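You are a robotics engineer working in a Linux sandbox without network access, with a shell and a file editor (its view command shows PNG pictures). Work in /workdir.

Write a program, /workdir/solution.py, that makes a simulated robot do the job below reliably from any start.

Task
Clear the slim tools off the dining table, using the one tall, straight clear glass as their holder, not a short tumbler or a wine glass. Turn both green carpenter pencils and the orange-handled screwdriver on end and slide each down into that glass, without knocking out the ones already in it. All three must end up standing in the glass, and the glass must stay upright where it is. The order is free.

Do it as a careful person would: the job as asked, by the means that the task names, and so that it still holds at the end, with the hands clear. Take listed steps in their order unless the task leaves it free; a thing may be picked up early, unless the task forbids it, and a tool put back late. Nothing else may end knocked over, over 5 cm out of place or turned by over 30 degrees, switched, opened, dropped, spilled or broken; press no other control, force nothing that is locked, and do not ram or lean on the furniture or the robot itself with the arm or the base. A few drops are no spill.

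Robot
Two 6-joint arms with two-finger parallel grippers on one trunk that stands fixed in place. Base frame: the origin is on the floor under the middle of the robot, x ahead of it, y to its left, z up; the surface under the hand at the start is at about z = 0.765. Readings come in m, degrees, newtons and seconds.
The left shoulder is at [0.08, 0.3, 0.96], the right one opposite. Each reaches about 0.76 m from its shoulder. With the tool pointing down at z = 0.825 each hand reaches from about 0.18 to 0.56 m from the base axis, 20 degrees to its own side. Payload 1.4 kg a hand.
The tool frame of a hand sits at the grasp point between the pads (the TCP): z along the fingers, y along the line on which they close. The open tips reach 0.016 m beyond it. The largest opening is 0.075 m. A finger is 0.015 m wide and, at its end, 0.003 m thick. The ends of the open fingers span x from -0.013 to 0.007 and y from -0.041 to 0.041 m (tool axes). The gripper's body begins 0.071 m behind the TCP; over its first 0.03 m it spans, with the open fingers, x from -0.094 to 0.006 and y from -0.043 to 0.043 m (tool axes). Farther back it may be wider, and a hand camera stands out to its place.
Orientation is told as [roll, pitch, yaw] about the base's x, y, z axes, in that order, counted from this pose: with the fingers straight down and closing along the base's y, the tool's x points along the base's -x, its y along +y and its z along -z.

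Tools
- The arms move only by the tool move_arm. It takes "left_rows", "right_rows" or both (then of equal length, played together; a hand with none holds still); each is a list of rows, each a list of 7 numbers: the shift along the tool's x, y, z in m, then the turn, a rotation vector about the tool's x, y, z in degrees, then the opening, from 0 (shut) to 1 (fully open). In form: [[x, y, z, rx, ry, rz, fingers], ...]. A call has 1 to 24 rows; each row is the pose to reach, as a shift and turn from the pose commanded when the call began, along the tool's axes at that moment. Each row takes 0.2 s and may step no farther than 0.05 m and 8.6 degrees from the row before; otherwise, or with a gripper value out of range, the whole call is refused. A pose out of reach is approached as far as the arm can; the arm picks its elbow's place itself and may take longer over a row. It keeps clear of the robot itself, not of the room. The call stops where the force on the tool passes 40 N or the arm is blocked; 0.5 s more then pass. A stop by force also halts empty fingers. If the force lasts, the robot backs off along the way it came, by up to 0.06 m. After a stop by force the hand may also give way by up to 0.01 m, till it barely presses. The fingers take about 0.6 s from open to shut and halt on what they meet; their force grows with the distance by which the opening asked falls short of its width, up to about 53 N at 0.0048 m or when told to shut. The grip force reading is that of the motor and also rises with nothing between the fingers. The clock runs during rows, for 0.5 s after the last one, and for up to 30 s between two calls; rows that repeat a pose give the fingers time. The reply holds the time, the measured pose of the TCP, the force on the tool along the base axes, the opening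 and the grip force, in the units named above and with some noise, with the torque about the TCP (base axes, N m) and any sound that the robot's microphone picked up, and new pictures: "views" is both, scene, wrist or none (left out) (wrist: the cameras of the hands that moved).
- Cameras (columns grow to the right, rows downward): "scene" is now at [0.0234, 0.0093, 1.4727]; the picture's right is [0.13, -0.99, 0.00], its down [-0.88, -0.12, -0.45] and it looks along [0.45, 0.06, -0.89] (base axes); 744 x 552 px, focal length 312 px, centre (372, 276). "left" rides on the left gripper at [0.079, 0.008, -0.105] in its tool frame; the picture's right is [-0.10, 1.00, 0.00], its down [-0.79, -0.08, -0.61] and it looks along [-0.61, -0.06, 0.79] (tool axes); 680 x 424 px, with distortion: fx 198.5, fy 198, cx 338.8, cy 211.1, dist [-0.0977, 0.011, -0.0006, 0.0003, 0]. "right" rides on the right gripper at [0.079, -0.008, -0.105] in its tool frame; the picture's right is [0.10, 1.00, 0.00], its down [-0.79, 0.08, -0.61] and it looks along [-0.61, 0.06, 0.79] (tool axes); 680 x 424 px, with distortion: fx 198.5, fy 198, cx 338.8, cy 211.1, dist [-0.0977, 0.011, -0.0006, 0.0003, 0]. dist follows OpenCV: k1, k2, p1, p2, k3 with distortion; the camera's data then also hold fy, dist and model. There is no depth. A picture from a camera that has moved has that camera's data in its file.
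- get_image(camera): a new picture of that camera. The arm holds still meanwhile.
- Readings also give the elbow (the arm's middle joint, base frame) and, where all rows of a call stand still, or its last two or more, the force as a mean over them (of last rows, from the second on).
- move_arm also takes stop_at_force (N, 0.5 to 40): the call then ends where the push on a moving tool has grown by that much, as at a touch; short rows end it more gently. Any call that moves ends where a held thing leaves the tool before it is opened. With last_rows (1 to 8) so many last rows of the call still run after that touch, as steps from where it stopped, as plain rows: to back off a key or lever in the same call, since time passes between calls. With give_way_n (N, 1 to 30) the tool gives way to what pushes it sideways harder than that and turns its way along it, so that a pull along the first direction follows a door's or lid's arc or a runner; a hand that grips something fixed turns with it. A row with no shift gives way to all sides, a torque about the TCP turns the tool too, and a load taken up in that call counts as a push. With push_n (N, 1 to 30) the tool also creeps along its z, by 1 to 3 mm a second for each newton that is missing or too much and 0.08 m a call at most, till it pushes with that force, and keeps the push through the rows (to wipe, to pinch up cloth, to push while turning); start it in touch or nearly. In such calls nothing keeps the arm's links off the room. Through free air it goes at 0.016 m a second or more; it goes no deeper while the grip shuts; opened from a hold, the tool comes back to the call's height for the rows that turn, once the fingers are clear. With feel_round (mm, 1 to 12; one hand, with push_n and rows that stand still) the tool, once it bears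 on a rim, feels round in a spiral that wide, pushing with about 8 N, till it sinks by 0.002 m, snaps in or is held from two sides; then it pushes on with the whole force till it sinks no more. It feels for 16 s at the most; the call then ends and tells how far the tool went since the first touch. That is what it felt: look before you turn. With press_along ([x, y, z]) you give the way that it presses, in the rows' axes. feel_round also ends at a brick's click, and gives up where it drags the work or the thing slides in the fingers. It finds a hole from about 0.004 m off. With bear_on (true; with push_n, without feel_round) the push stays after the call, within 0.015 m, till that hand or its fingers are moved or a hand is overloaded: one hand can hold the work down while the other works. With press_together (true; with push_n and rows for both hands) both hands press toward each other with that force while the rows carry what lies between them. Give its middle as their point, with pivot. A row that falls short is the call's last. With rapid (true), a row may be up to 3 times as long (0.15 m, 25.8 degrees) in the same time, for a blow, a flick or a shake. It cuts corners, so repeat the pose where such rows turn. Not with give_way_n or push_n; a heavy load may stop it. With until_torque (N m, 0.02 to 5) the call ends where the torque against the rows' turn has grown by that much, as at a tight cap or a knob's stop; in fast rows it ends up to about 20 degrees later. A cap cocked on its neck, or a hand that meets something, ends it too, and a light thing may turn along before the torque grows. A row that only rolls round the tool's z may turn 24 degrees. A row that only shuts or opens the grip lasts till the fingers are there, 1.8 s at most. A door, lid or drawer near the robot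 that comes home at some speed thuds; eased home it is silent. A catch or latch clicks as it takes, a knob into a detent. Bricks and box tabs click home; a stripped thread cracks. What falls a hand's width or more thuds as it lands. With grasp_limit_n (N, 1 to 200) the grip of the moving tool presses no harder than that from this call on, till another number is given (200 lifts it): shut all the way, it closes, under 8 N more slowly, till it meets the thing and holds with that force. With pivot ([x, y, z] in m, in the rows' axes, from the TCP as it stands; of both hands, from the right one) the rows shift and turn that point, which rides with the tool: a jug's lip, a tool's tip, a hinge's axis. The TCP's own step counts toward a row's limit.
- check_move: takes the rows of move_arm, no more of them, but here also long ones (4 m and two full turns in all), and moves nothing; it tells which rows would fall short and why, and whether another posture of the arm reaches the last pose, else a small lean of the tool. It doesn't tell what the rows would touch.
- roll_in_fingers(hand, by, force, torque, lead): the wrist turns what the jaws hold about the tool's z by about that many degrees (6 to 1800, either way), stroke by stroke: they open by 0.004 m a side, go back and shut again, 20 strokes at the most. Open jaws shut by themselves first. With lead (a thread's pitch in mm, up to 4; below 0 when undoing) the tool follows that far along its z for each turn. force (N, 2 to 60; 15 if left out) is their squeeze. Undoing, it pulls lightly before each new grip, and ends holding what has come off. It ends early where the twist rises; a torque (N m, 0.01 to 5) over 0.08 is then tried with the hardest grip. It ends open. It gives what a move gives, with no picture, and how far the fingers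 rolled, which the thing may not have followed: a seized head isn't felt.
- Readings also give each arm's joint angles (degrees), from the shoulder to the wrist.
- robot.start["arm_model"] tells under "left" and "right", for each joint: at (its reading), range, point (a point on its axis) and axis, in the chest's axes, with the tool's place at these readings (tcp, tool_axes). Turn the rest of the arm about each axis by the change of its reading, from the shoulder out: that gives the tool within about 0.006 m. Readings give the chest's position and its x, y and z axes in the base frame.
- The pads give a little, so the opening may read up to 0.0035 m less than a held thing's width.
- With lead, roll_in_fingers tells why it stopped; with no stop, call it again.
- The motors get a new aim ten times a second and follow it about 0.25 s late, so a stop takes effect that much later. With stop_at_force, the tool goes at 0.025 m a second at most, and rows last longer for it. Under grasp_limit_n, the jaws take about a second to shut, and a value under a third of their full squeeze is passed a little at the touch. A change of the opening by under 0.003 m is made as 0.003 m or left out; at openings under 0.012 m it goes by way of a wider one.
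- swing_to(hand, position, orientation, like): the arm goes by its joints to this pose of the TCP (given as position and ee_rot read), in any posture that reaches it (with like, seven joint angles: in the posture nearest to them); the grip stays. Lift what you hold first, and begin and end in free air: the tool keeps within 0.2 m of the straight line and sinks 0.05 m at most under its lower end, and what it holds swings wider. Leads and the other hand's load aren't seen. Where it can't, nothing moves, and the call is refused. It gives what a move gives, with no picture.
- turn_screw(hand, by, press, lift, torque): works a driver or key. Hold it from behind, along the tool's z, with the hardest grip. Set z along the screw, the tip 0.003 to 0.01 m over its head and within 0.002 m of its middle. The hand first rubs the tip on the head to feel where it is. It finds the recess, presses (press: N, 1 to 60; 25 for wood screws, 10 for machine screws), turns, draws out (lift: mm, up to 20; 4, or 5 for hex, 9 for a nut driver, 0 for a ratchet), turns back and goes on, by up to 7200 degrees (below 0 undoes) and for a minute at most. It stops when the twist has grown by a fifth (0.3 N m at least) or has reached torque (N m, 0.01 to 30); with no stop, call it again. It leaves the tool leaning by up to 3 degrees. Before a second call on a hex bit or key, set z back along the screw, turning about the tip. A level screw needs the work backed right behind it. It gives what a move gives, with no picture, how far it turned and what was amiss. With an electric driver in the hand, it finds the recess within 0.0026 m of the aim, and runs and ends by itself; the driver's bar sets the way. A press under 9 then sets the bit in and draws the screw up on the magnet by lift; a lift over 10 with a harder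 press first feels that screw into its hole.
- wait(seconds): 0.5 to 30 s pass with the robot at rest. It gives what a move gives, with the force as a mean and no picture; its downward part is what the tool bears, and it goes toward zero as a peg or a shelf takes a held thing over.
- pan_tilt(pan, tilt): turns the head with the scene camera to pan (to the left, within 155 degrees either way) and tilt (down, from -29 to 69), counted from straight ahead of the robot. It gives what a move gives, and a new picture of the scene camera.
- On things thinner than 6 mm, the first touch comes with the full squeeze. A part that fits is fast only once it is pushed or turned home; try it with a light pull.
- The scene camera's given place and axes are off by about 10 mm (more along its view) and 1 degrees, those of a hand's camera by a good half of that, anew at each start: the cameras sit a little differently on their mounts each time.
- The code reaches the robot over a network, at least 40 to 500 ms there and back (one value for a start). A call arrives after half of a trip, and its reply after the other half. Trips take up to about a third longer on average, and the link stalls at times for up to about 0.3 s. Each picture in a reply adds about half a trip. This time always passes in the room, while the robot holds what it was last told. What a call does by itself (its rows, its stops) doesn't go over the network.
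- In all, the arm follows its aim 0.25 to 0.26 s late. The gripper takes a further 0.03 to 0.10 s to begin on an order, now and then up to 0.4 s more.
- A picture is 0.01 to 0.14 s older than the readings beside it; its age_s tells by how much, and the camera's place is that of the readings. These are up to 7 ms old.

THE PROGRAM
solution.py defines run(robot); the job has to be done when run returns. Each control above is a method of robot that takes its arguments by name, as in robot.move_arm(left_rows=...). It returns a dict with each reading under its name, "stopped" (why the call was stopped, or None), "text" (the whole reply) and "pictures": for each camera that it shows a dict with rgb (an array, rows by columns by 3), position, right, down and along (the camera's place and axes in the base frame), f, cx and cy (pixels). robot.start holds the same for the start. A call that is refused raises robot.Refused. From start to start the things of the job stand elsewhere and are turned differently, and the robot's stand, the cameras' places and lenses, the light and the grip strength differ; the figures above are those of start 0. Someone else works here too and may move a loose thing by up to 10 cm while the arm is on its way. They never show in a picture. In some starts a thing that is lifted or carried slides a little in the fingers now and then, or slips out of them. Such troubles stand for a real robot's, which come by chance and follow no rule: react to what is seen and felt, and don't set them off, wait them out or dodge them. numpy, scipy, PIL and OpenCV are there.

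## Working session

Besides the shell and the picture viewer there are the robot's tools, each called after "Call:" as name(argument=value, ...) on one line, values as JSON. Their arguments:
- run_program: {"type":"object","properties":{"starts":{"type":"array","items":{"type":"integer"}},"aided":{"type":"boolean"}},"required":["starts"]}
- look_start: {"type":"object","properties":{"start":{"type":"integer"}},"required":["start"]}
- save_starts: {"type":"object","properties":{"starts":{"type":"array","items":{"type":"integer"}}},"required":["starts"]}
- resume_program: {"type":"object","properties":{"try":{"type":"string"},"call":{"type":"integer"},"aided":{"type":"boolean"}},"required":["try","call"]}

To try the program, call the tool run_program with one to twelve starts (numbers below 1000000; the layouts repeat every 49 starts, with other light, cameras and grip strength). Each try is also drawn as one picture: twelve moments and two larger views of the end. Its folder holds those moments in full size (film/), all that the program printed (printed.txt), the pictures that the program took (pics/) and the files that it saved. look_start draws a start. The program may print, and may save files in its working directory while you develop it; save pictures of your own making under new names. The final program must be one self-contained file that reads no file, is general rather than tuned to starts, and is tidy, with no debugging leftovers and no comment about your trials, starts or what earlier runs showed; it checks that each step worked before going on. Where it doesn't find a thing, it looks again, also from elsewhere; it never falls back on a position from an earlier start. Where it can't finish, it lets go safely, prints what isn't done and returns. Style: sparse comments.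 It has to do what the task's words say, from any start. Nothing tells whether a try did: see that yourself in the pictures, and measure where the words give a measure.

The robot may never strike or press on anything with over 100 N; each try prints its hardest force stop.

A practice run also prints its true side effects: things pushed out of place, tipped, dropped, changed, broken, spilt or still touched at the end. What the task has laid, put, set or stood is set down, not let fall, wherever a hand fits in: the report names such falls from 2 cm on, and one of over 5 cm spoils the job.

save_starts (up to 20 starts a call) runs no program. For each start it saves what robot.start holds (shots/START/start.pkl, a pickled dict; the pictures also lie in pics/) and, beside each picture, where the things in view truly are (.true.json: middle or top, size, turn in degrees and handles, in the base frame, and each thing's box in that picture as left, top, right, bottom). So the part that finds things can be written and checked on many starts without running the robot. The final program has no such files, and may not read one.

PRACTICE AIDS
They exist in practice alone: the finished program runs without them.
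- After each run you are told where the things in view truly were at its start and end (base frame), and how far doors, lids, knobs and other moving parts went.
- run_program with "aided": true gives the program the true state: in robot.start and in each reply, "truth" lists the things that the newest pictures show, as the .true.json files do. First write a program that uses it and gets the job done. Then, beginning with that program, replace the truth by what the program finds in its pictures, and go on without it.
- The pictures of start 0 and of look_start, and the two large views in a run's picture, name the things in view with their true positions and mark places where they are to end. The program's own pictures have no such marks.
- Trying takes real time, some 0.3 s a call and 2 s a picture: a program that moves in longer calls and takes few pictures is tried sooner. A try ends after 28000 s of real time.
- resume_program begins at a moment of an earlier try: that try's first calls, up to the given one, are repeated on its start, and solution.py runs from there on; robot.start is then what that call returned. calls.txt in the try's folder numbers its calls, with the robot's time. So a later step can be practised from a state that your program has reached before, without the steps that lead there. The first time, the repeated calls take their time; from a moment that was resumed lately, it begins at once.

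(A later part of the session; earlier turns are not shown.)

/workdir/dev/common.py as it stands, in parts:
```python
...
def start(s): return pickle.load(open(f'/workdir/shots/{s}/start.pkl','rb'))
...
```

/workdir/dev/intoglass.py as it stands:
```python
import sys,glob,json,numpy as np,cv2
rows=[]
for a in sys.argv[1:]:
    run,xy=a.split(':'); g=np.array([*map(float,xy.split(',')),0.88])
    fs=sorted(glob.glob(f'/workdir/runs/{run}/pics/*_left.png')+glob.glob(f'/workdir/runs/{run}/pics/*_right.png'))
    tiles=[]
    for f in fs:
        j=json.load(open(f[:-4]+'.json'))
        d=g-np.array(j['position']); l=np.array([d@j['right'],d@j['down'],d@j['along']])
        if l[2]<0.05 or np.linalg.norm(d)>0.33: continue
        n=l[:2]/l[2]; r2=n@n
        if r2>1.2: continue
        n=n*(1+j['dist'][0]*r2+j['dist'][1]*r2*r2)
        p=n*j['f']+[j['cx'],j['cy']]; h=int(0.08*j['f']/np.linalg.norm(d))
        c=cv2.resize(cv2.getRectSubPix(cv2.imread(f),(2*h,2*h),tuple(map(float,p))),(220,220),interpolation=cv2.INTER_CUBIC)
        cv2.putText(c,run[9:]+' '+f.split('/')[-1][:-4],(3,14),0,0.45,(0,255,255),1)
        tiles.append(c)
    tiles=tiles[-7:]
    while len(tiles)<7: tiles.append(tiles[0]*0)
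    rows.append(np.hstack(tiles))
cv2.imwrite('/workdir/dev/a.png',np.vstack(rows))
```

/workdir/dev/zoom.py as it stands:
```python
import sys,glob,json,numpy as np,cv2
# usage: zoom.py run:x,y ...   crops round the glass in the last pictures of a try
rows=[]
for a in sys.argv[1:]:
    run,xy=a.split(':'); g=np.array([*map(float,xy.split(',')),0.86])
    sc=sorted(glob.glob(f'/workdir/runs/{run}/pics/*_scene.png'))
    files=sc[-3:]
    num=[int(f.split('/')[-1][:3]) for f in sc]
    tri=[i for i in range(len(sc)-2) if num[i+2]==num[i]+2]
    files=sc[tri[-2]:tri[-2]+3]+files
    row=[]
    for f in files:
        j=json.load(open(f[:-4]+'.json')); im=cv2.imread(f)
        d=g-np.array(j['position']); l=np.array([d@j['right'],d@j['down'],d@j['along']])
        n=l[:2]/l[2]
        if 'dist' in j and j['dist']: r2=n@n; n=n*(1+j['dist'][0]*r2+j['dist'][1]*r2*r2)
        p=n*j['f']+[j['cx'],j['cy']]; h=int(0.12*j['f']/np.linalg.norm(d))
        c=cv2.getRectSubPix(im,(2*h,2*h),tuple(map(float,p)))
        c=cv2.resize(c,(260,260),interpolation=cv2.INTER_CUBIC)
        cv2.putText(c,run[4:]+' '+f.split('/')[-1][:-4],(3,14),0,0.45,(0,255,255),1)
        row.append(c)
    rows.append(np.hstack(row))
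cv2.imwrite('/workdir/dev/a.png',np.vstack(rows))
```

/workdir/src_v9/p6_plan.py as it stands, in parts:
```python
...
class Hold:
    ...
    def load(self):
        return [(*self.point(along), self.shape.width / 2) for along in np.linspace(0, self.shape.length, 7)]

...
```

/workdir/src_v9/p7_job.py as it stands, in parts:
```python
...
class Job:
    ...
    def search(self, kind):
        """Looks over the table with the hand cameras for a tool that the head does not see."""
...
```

Call:
run_program(starts=[890431,66158,609034,272508,726229,678997,252801,270938,382673,82953,178653,213148])

```text
start 890431: the program ran to its end; ended at 346 s after 171 calls; force stops 0; side effects: none; picture: runs/047_start890431/film.png
truly, at the start (base frame, m): carpenter pencil middle [0.289, -0.198, 0.768], turned -151.0 degrees; tall glass middle [0.453, -0.026, 0.84], turned -12.0 degrees; carpenter pencil middle [0.333, -0.331, 0.768], turned -31.0 degrees; cross screwdriver middle [0.36, 0.257, 0.78], turned -89.0 degrees; vegetable oil bottle middle [0.6, -0.636, 0.905], turned 101.0 degrees; lid middle [0.6, -0.636, 1.036], turned 101.0 degrees
truly, at the end (base frame, m): carpenter pencil middle [0.453, -0.013, 0.847], turned -93.0 degrees; tall glass middle [0.453, -0.026, 0.84], turned -12.0 degrees; cross screwdriver middle [0.446, -0.031, 0.878], turned 21.0 degrees
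All three stand in the glass.

start 66158: the program ran to its end; ended at 689 s after 285 calls; force stops 0; side effects: none; picture: runs/047_start66158/film.png
truly, at the start (base frame, m): carpenter pencil middle [0.48, -0.168, 0.768], turned 101.0 degrees; tall glass middle [0.425, 0.074, 0.84], turned 116.0 degrees; carpenter pencil middle [0.374, -0.373, 0.768], turned -25.0 degrees; cross screwdriver middle [0.431, 0.229, 0.78], turned 57.0 degrees; vegetable oil bottle middle [0.55, -0.536, 0.905], turned 101.0 degrees; lid middle [0.55, -0.536, 1.036], turned 101.0 degrees; elderflower bottle middle [0.55, -0.624, 0.918], turned 109.0 degrees; blue-rimmed plate middle [0.735, 0.15, 0.786], turned 89.0 degrees; blue-rimmed plate middle [0.734, 0.15, 0.78], turned 91.0 degrees; blue-rimmed plate middle [0.734, 0.151, 0.773], turned 91.0 degrees; lid middle [0.55, -0.624, 1.06], turned 109.0 degrees; bottle tray middle [0.55, -0.67, 0.775], turned 90.0 degrees; condiment bottle middle [0.55, -0.712, 0.885], turned 85.0 degrees; wine glass middle [0.788, -0.517, 0.852], turned 93.0 degrees
truly, at the end (base frame, m): carpenter pencil middle [0.428, 0.085, 0.847], turned -105.0 degrees; tall glass middle [0.425, 0.074, 0.84], turned 116.0 degrees; carpenter pencil middle [0.426, 0.078, 0.847], turned -122.0 degrees; cross screwdriver middle [0.419, 0.071, 0.877], turned -21.0 degrees
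Setback: the right arm was stopped: stopped in row 5 (right hand): the held thing left the tool; the commanded pose is now the measured one
Setback: the right arm was stopped: stopped in row 1 (right hand): the held thing left the tool; the commanded pose is now the measured one
All three stand in the glass.

start 609034: the program ran to its end; ended at 525 s after 246 calls; force stops 0; side effects: none; picture: runs/047_start609034/film.png
truly, at the start (base frame, m): carpenter pencil middle [0.321, -0.239, 0.768], turned -7.0 degrees; tall glass middle [0.459, -0.191, 0.84], turned 176.0 degrees; carpenter pencil middle [0.361, -0.41, 0.768], turned -164.0 degrees; cross screwdriver middle [0.265, 0.177, 0.78], turned 130.0 degrees; vegetable oil bottle middle [0.55, -0.536, 0.905], turned 101.0 degrees; lid middle [0.55, -0.536, 1.036], turned 101.0 degrees; elderflower bottle middle [0.55, -0.624, 0.918], turned 109.0 degrees; blue-rimmed plate middle [0.735, 0.15, 0.786], turned 89.0 degrees; blue-rimmed plate middle [0.734, 0.15, 0.78], turned 91.0 degrees; blue-rimmed plate middle [0.734, 0.151, 0.773], turned 91.0 degrees; lid middle [0.55, -0.624, 1.06], turned 109.0 degrees; bottle tray middle [0.55, -0.67, 0.775], turned 90.0 degrees; condiment bottle middle [0.55, -0.712, 0.885], turned 85.0 degrees; wine glass middle [0.788, -0.517, 0.852], turned 93.0 degrees
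truly, at the end (base frame, m): carpenter pencil middle [0.461, -0.187, 0.847], turned 64.0 degrees; tall glass middle [0.459, -0.191, 0.84], turned 176.0 degrees; carpenter pencil middle [0.466, -0.18, 0.847], turned -131.0 degrees; cross screwdriver middle [0.45, -0.192, 0.877], turned -70.0 degrees
Setback: the pencil is no longer where it was
Setback: the screwdriver cannot be brought to the glass as it is held
Setback: the screwdriver cannot be brought to the glass as it is held
Setback: the screwdriver cannot be brought to the glass as it is held
All three stand in the glass.

start 272508: the program ran to its end; ended at 425 s after 207 calls; force stops 0; side effects: none; picture: runs/047_start272508/film.png
truly, at the start (base frame, m): carpenter pencil middle [0.316, -0.134, 0.768], turned 98.0 degrees; tall glass middle [0.583, 0.093, 0.84], turned 13.0 degrees; carpenter pencil middle [0.416, -0.322, 0.768], turned 109.0 degrees; cross screwdriver middle [0.368, 0.296, 0.78], turned 6.0 degrees; vegetable oil bottle middle [0.6, -0.536, 0.905], turned 101.0 degrees; lid middle [0.6, -0.536, 1.036], turned 101.0 degrees; elderflower bottle middle [0.6, -0.624, 0.918], turned 109.0 degrees; lid middle [0.6, -0.624, 1.06], turned 109.0 degrees; blue-rimmed plate middle [0.785, 0.15, 0.786], turned 89.0 degrees; blue-rimmed plate middle [0.784, 0.15, 0.78], turned 91.0 degrees; blue-rimmed plate middle [0.784, 0.151, 0.773], turned 91.0 degrees; bottle tray middle [0.6, -0.67, 0.775], turned 90.0 degrees
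truly, at the end (base frame, m): carpenter pencil middle [0.582, 0.09, 0.846], turned 37.0 degrees; tall glass middle [0.583, 0.093, 0.84], turned 13.0 degrees; carpenter pencil middle [0.574, 0.101, 0.846], turned 47.0 degrees; cross screwdriver middle [0.584, 0.1, 0.877], turned -8.0 degrees
All three stand in the glass.

start 726229: the program ran to its end; ended at 471 s after 220 calls; force stops 0; side effects: none; picture: runs/047_start726229/film.png
truly, at the start (base frame, m): carpenter pencil middle [0.249, -0.041, 0.768], turned -12.0 degrees; tall glass middle [0.377, 0.213, 0.84], turned 84.0 degrees; carpenter pencil middle [0.286, -0.272, 0.768], turned -42.0 degrees; cross screwdriver middle [0.398, 0.379, 0.78], turned -1.0 degrees; vegetable oil bottle middle [0.55, -0.586, 0.905], turned 101.0 degrees; elderflower bottle middle [0.55, -0.674, 0.918], turned 109.0 degrees; blue-rimmed plate middle [0.735, 0.1, 0.786], turned 89.0 degrees; blue-rimmed plate middle [0.734, 0.1, 0.78], turned 91.0 degrees; blue-rimmed plate middle [0.734, 0.101, 0.773], turned 91.0 degrees
truly, at the end (base frame, m): carpenter pencil middle [0.37, 0.217, 0.847], turned 148.0 degrees; tall glass middle [0.377, 0.213, 0.84], turned 84.0 degrees; carpenter pencil middle [0.379, 0.227, 0.848], turned 148.0 degrees; cross screwdriver middle [0.375, 0.215, 0.877], turned -78.0 degrees
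All three stand in the glass.

start 678997: the program ran to its end; ended at 491 s after 231 calls; force stops 0; side effects: none; picture: runs/047_start678997/film.png
truly, at the start (base frame, m): carpenter pencil middle [0.307, 0.074, 0.768], turned 120.0 degrees; tall glass middle [0.513, 0.3, 0.84], turned 0.0 degrees; carpenter pencil middle [0.5, -0.072, 0.768], turned -27.0 degrees; cross screwdriver middle [0.334, 0.313, 0.78], turned -180.0 degrees; vegetable oil bottle middle [0.6, -0.536, 0.905], turned 101.0 degrees; lid middle [0.6, -0.536, 1.036], turned 101.0 degrees; elderflower bottle middle [0.6, -0.624, 0.918], turned 109.0 degrees; lid middle [0.6, -0.624, 1.06], turned 109.0 degrees; blue-rimmed plate middle [0.785, 0.15, 0.786], turned 89.0 degrees; blue-rimmed plate middle [0.784, 0.15, 0.78], turned 91.0 degrees; blue-rimmed plate middle [0.784, 0.151, 0.773], turned 91.0 degrees; bottle tray middle [0.6, -0.67, 0.775], turned 90.0 degrees
truly, at the end (base frame, m): carpenter pencil middle [0.518, 0.288, 0.847], turned 137.0 degrees; tall glass middle [0.513, 0.3, 0.84], turned 0.0 degrees; carpenter pencil middle [0.512, 0.294, 0.847], turned 123.0 degrees; cross screwdriver middle [0.507, 0.308, 0.879], turned 132.0 degrees
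All three stand in the glass.

start 252801: the program ran to its end; ended at 499 s after 233 calls; force stops 0; side effects: none; picture: runs/047_start252801/film.png
truly, at the start (base frame, m): carpenter pencil middle [0.344, -0.164, 0.768], turned -91.0 degrees; tall glass middle [0.406, 0.11, 0.84], turned -2.0 degrees; carpenter pencil middle [0.39, -0.281, 0.768], turned -94.0 degrees; cross screwdriver middle [0.44, 0.297, 0.78], turned 100.0 degrees; vegetable oil bottle middle [0.6, -0.536, 0.905], turned 101.0 degrees; lid middle [0.6, -0.536, 1.036], turned 101.0 degrees; elderflower bottle middle [0.6, -0.624, 0.918], turned 109.0 degrees; lid middle [0.6, -0.624, 1.06], turned 109.0 degrees; blue-rimmed plate middle [0.785, 0.15, 0.786], turned 89.0 degrees; blue-rimmed plate middle [0.784, 0.15, 0.78], turned 91.0 degrees; bottle tray middle [0.6, -0.67, 0.775], turned 90.0 degrees; blue-rimmed plate middle [0.784, 0.151, 0.773], turned 91.0 degrees
truly, at the end (base frame, m): carpenter pencil middle [0.394, 0.116, 0.847], turned -104.0 degrees; tall glass middle [0.406, 0.11, 0.84], turned -2.0 degrees; cross screwdriver middle [0.403, 0.107, 0.878], turned -42.0 degrees
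Setback: the left arm was stopped: stopped in row 5 (left hand): the held thing left the tool; the commanded pose is now the measured one
All three stand in the glass.

start 270938: the program ran to its end; ended at 384 s after 177 calls; force stops 0; side effects: none; picture: runs/047_start270938/film.png
truly, at the start (base frame, m): carpenter pencil middle [0.323, -0.011, 0.768], turned 65.0 degrees; tall glass middle [0.551, -0.037, 0.84], turned -82.0 degrees; carpenter pencil middle [0.289, -0.199, 0.768], turned 149.0 degrees; cross screwdriver middle [0.404, 0.155, 0.78], turned 43.0 degrees; vegetable oil bottle middle [0.6, -0.536, 0.905], turned 101.0 degrees; lid middle [0.6, -0.536, 1.036], turned 101.0 degrees; elderflower bottle middle [0.6, -0.624, 0.918], turned 109.0 degrees; lid middle [0.6, -0.624, 1.06], turned 109.0 degrees; blue-rimmed plate middle [0.785, 0.15, 0.786], turned 89.0 degrees; blue-rimmed plate middle [0.784, 0.15, 0.78], turned 91.0 degrees; bottle tray middle [0.6, -0.67, 0.775], turned 90.0 degrees; blue-rimmed plate middle [0.784, 0.151, 0.773], turned 91.0 degrees
truly, at the end (base frame, m): carpenter pencil middle [0.56, -0.049, 0.847], turned -140.0 degrees; tall glass middle [0.551, -0.037, 0.84], turned -82.0 degrees; carpenter pencil middle [0.556, -0.029, 0.847], turned -101.0 degrees; cross screwdriver middle [0.539, -0.036, 0.877], turned -72.0 degrees
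All three stand in the glass.

start 382673: the program ran to its end; ended at 498 s after 238 calls; force stops 0; side effects: none; picture: runs/047_start382673/film.png
truly, at the start (base frame, m): carpenter pencil middle [0.384, -0.191, 0.768], turned 169.0 degrees; tall glass middle [0.519, -0.09, 0.84], turned 97.0 degrees; carpenter pencil middle [0.398, -0.283, 0.768], turned -30.0 degrees; cross screwdriver middle [0.514, 0.252, 0.78], turned 127.0 degrees; vegetable oil bottle middle [0.6, -0.536, 0.905], turned 101.0 degrees; lid middle [0.6, -0.536, 1.036], turned 101.0 degrees; elderflower bottle middle [0.6, -0.624, 0.918], turned 109.0 degrees; lid middle [0.6, -0.624, 1.06], turned 109.0 degrees; blue-rimmed plate middle [0.785, 0.15, 0.786], turned 89.0 degrees; blue-rimmed plate middle [0.784, 0.15, 0.78], turned 91.0 degrees; blue-rimmed plate middle [0.784, 0.151, 0.773], turned 91.0 degrees; bottle tray middle [0.6, -0.67, 0.775], turned 90.0 degrees
truly, at the end (base frame, m): carpenter pencil middle [0.525, -0.08, 0.847], turned -105.0 degrees; tall glass middle [0.519, -0.09, 0.84], turned 97.0 degrees; carpenter pencil middle [0.523, -0.089, 0.847], turned 45.0 degrees; cross screwdriver middle [0.51, -0.091, 0.876], turned -54.0 degrees
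Setback: the pencil is no longer where it was
Setback: the left arm was stopped: stopped in row 6 (left hand): the held thing left the tool; the commanded pose is now the measured one
All three stand in the glass.

start 82953: the program ran to its end; ended at 413 s after 204 calls; force stops 0; side effects: none; picture: runs/047_start82953/film.png
truly, at the start (base frame, m): carpenter pencil middle [0.43, -0.318, 0.768], turned 36.0 degrees; tall glass middle [0.485, -0.073, 0.84], turned -82.0 degrees; carpenter pencil middle [0.268, -0.445, 0.768], turned -86.0 degrees; cross screwdriver middle [0.352, 0.161, 0.78], turned -107.0 degrees; vegetable oil bottle middle [0.55, -0.586, 0.905], turned 101.0 degrees; elderflower bottle middle [0.55, -0.674, 0.918], turned 109.0 degrees; blue-rimmed plate middle [0.735, 0.1, 0.786], turned 89.0 degrees; blue-rimmed plate middle [0.734, 0.1, 0.78], turned 91.0 degrees; blue-rimmed plate middle [0.734, 0.101, 0.773], turned 91.0 degrees; lid middle [0.55, -0.674, 1.06], turned 109.0 degrees
truly, at the end (base frame, m): carpenter pencil middle [0.493, -0.073, 0.847], turned -134.0 degrees; tall glass middle [0.485, -0.073, 0.84], turned -82.0 degrees; carpenter pencil middle [0.491, -0.062, 0.847], turned -114.0 degrees; cross screwdriver middle [0.486, -0.08, 0.879], turned 176.0 degrees
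All three stand in the glass.

start 178653: the program ran to its end; ended at 602 s after 255 calls; force stops 0; side effects: none; picture: runs/047_start178653/film.png
truly, at the start (base frame, m): carpenter pencil middle [0.321, -0.123, 0.768], turned 20.0 degrees; tall glass middle [0.422, 0.181, 0.84], turned -83.0 degrees; carpenter pencil middle [0.326, -0.244, 0.768], turned -174.0 degrees; cross screwdriver middle [0.513, 0.368, 0.78], turned 144.0 degrees; vegetable oil bottle middle [0.6, -0.586, 0.905], turned 101.0 degrees; elderflower bottle middle [0.6, -0.674, 0.918], turned 109.0 degrees
truly, at the end (base frame, m): carpenter pencil middle [0.411, 0.186, 0.847], turned 103.0 degrees; tall glass middle [0.422, 0.181, 0.84], turned -83.0 degrees; cross screwdriver middle [0.421, 0.183, 0.877], turned -42.0 degrees
Setback: the right arm was stopped: stopped in row 5 (right hand): the held thing left the tool; the commanded pose is now the measured one
Setback: the left arm was stopped: stopped in row 5 (left hand): the held thing left the tool; the commanded pose is now the measured one
All three stand in the glass.

start 213148: the program ran to its end; ended at 588 s after 265 calls; force stops 0; side effects: none; picture: runs/047_start213148/film.png
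truly, at the start (base frame, m): carpenter pencil middle [0.502, -0.3, 0.768], turned -67.0 degrees; tall glass middle [0.406, -0.187, 0.84], turned 132.0 degrees; carpenter pencil middle [0.444, -0.45, 0.768], turned 76.0 degrees; cross screwdriver middle [0.536, 0.052, 0.78], turned 75.0 degrees; vegetable oil bottle middle [0.6, -0.536, 0.905], turned 101.0 degrees; lid middle [0.6, -0.536, 1.036], turned 101.0 degrees; elderflower bottle middle [0.6, -0.624, 0.918], turned 109.0 degrees; lid middle [0.6, -0.624, 1.06], turned 109.0 degrees; blue-rimmed plate middle [0.785, 0.15, 0.786], turned 89.0 degrees; blue-rimmed plate middle [0.784, 0.15, 0.78], turned 91.0 degrees; blue-rimmed plate middle [0.784, 0.151, 0.773], turned 91.0 degrees; bottle tray middle [0.6, -0.67, 0.775], turned 90.0 degrees
truly, at the end (base frame, m): carpenter pencil middle [0.408, -0.188, 0.846], turned -166.0 degrees; tall glass middle [0.406, -0.187, 0.84], turned 132.0 degrees; carpenter pencil middle [0.41, -0.18, 0.847], turned -95.0 degrees; cross screwdriver middle [0.398, -0.187, 0.877], turned -67.0 degrees
Setback: the pencil is no longer where it was
All three stand in the glass.
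```

```bash
cd /workdir; OMP_NUM_THREADS=1 python3 dev/zoom.py 047_start890431:0.453,-0.026 047_start252801:0.406,0.11 047_start178653:0.422,0.181
```

```text
(no output)
```

View /workdir/dev/a.png

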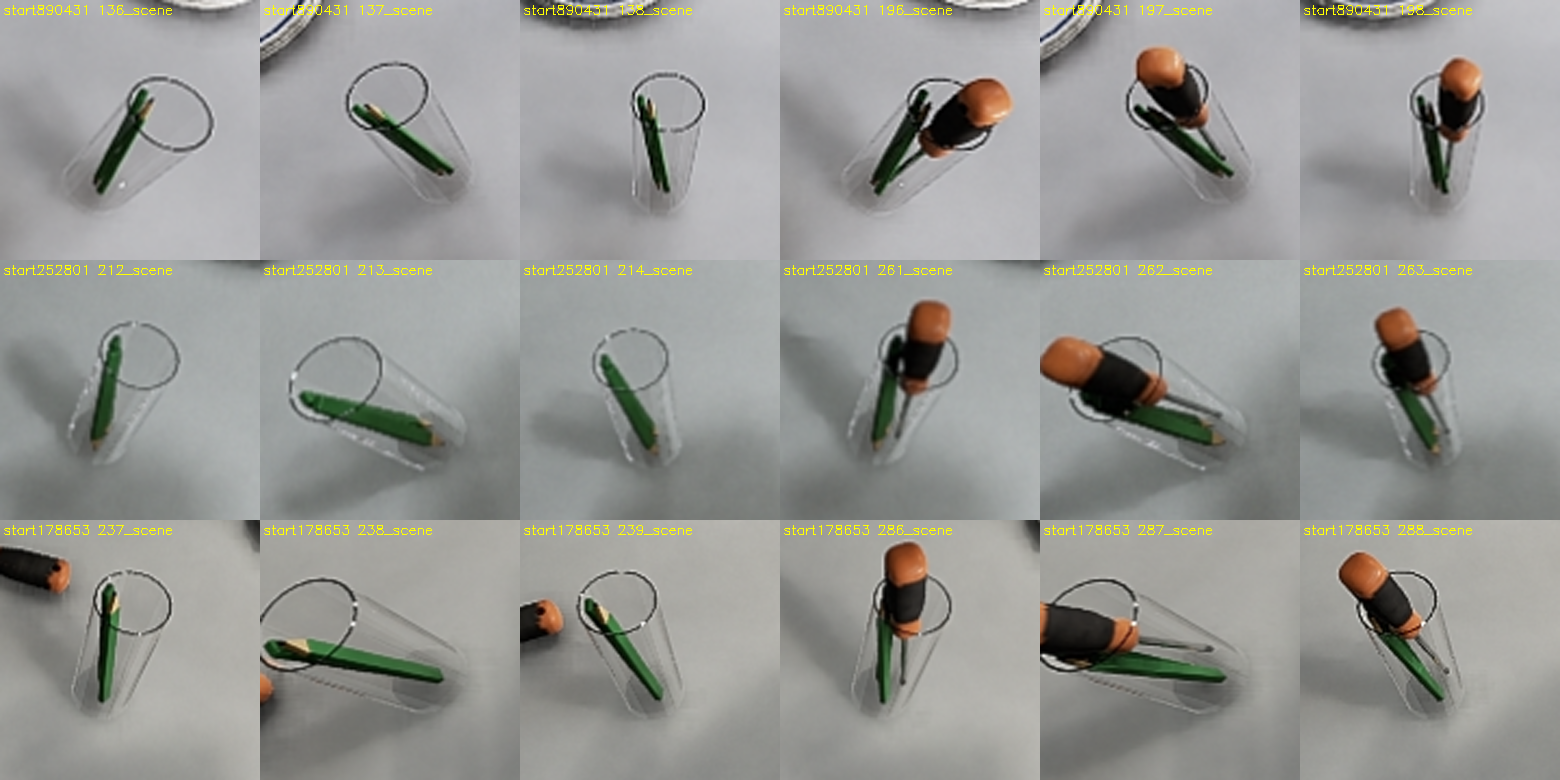

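View /workdir/runs/047_start609034/film.png

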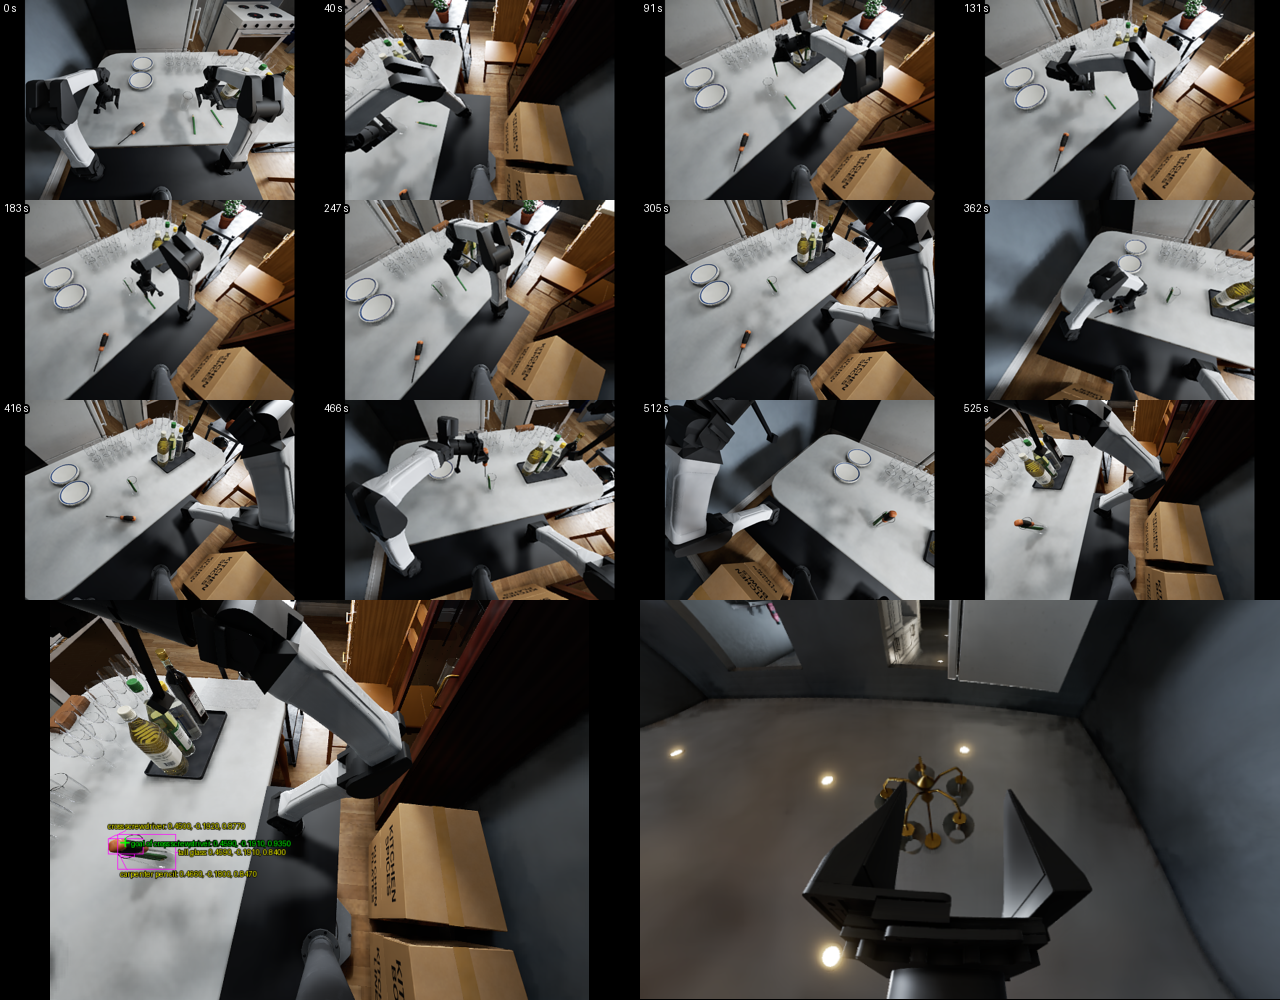

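```bash
cd /workdir; OMP_NUM_THREADS=1 python3 dev/intoglass.py 047_start890431:0.453,-0.026 047_start252801:0.406,0.11 047_start178653:0.422,0.181 044_start222925:0.517,0.063
```

```text
(no output)
```

View /workdir/dev/a.png

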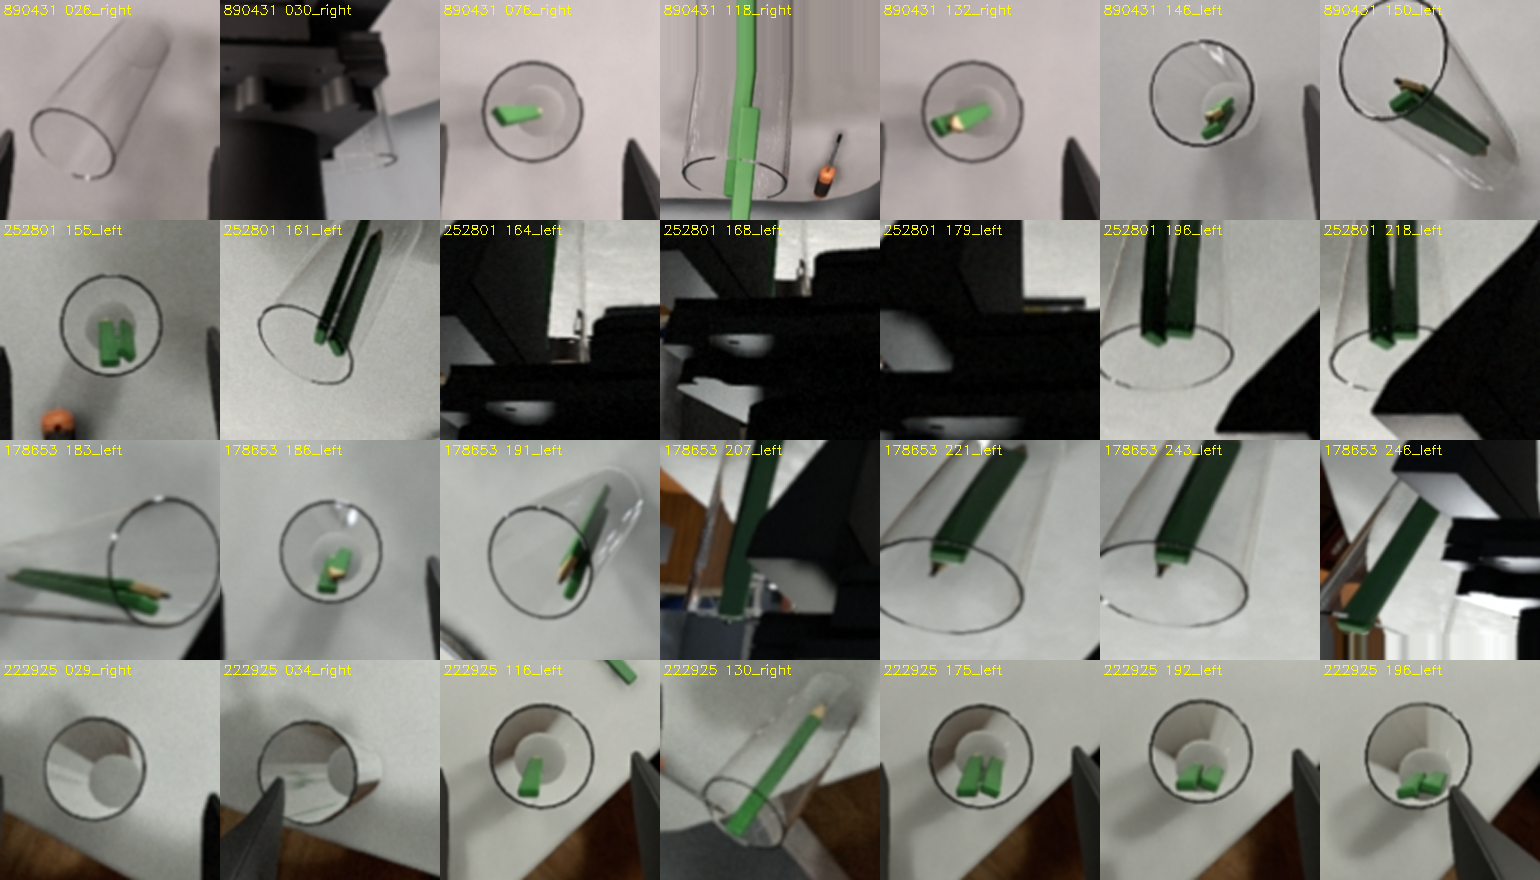

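```bash
cd /workdir; python3 - <<'E'
import glob,json,re,collections,os
tried=collections.defaultdict(list)
for d in glob.glob('runs/*_start*'):
    n=int(re.search(r'start(\d+)',d).group(1)); r=int(os.path.basename(d)[:3])
    if r>=28: tried[n%49].append(r)
for k in range(49):
    things={}
    pens=[]
    for f in glob.glob(f'shots/{k}/**/*scene*.true.json',recursive=True):
        t=json.load(open(f)); t=t if isinstance(t,list) else t.get('things',t)
        for x in t:
            c=x.get('middle') or x.get('centre')
            if x['name'] in('tall glass','cross screwdriver'): things[x['name']]=[round(v,2) for v in c[:2]]
            if 'pencil' in x['name']: pens.append([round(v,2) for v in c[:2]])
    print(k,things.get('tall glass'),things.get('cross screwdriver'),pens,sorted(tried[k]))
E
```

```text
0 [0.38, 0.21] [0.4, 0.38] [[0.25, -0.04], [0.29, -0.27]] [28, 34, 47]
1 [0.22, -0.23] [0.41, -0.09] [[0.09, -0.48], [0.15, -0.57]] [34, 44, 45, 46, 46, 46]
2 [0.48, 0.09] [0.48, 0.28] [[0.57, -0.05], [0.78, -0.22]] [33, 40, 44]
3 [0.45, -0.03] [0.36, 0.26] [[0.29, -0.2], [0.33, -0.33]] [28, 33, 47]
4 [0.51, 0.3] [0.33, 0.31] [[0.31, 0.07], [0.5, -0.07]] [28, 34, 47]
5 [0.33, 0.16] [0.37, 0.32] [[0.31, -0.06], [0.42, -0.15]] [28, 34]
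6 [0.48, -0.02] [0.57, 0.19] [[0.38, -0.15], [0.46, -0.35]] [28, 34]
7 [0.4, -0.12] [0.34, 0.15] [[0.36, -0.24], [0.37, -0.45]] [28, 34]
8 [0.42, 0.07] [0.43, 0.23] [[0.48, -0.17], [0.37, -0.37]] [33, 47]
9 [0.45, 0.06] [0.45, 0.5] [[0.37, -0.01], [0.29, -0.06]] [28, 34]
10 [0.41, 0.11] [0.44, 0.3] [[0.34, -0.16], [0.39, -0.28]] [34, 35, 36, 47]
11 [0.5, 0.22] [0.43, 0.31] [[0.43, -0.04], [0.52, -0.17]] [34]
12 [0.53, 0.05] [0.36, 0.38] [[0.37, -0.08], [0.34, -0.23]] [28, 34]
13 [0.46, -0.19] [0.27, 0.18] [[0.32, -0.24], [0.36, -0.41]] [28, 33, 47]
14 [0.4, 0.09] [0.38, 0.19] [[0.43, -0.17], [0.4, -0.38]] [34]
15 [0.43, -0.01] [0.34, 0.24] [[0.41, -0.11], [0.42, -0.37]] [34]
16 [0.44, 0.12] [0.46, 0.28] [[0.31, -0.08], [0.3, -0.26]] [37]
17 [0.55, -0.04] [0.4, 0.15] [[0.32, -0.01], [0.29, -0.2]] [37, 47]
18 [0.53, -0.17] [0.56, 0.29] [[0.56, -0.28], [0.54, -0.32]] [37, 44]
19 [0.58, 0.09] [0.37, 0.3] [[0.32, -0.13], [0.42, -0.32]] [33, 47]
20 [0.49, -0.09] [0.31, 0.05] [[0.52, -0.24], [0.38, -0.51]] [29, 37]
21 [0.39, 0.09] [0.35, 0.23] [[0.46, -0.08], [0.36, -0.16]] [37]
22 [0.52, 0.0] [0.33, 0.36] [[0.39, -0.16], [0.35, -0.35]] [37]
23 [0.52, -0.19] [0.41, 0.15] [[0.37, -0.27], [0.4, -0.38]] [37]
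24 [0.52, 0.06] [0.74, 0.25] [[0.47, -0.07], [0.29, -0.2]] [33, 40, 44]
25 [0.5, -0.02] [0.53, 0.19] [[0.48, -0.23], [0.34, -0.41]] [29, 37]
26 [0.58, -0.06] [0.37, 0.06] [[0.33, -0.17], [0.42, -0.38]] [37]
27 [0.33, -0.21] [0.5, -0.04] [[0.39, -0.41], [0.44, -0.56]] [37]
28 [0.32, 0.24] [0.21, 0.52] [[0.34, 0.13], [0.57, 0.12]] [31, 33, 40, 44]
29 [0.32, -0.2] [0.53, 0.05] [[0.23, -0.13], [0.23, -0.38]] [31, 33, 40, 44]
30 [0.44, -0.1] [0.43, 0.07] [[0.32, -0.13], [0.45, -0.33]] [37]
31 [0.5, 0.19] [0.42, 0.49] [[0.24, 0.1], [0.26, -0.13]] [37]
32 [0.52, -0.09] [0.51, 0.25] [[0.38, -0.19], [0.4, -0.28]] [38, 39, 47]
33 [0.44, -0.07] [0.33, 0.1] [[0.34, -0.19], [0.49, -0.34]] [38]
34 [0.51, -0.22] [0.33, 0.07] [[0.41, -0.42], [0.33, -0.56]] [28, 38]
35 [0.44, 0.1] [0.35, 0.33] [[0.36, 0.0], [0.3, -0.3]] [38]
36 [0.7, -0.02] [0.5, 0.35] [[0.55, -0.1], [0.54, -0.4]] [38, 44]
37 [0.41, -0.14] [0.41, 0.15] [[0.33, -0.36], [0.48, -0.38]] [28, 38]
38 [0.43, -0.0] [0.59, 0.22] [[0.5, -0.15], [0.32, -0.19]] [33, 40, 44]
39 [0.41, -0.22] [0.36, -0.04] [[0.43, -0.35], [0.52, -0.45]] [28, 38]
40 None None [] [29, 38]
41 None None [] [29, 38]
42 None None [] [29, 30, 30, 31, 31, 31, 31, 32, 32, 33, 40, 40, 44]
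43 None None [] [29, 29, 38]
44 None None [] [29, 31, 33, 40, 41, 42, 43, 44, 44]
45 None None [] [29, 30, 38, 40, 47]
46 None None [] [29, 31, 33, 40, 44]
47 None None [] [29, 38, 47]
48 None None [] [29, 30, 40, 40, 47]
```

```bash
cd /workdir; python3 - <<'E'
import glob,re,random
tried={int(re.search(r'start(\d+)',d).group(1)) for d in glob.glob('runs/*_start*')}
random.seed(20251)
for group in ([2,5,24,27,28,29,36,42,43,44,46,1],[40,41,39,34,31,26,23,20,11,9,7,14],[6,12,15,16,21,22,25,30,33,35,37,38]):
    out=[]
    for k in group:
        while True:
            n=random.randrange(1000,20000)*49+k
            if n not in tried and n<1000000: break
        out.append(n)
    print(out)
E
cmp solution.py dev/final_047.py && echo same
```

```text
[612306, 343103, 245906, 500072, 815633, 761832, 231218, 950985, 221278, 276110, 388910, 571831]
[650172, 437660, 533551, 500716, 405604, 416624, 285301, 209201, 378830, 151860, 977263, 869078]
[438115, 306066, 522649, 407549, 68376, 794214, 857525, 147324, 205441, 776440, 393556, 192167]
same
```

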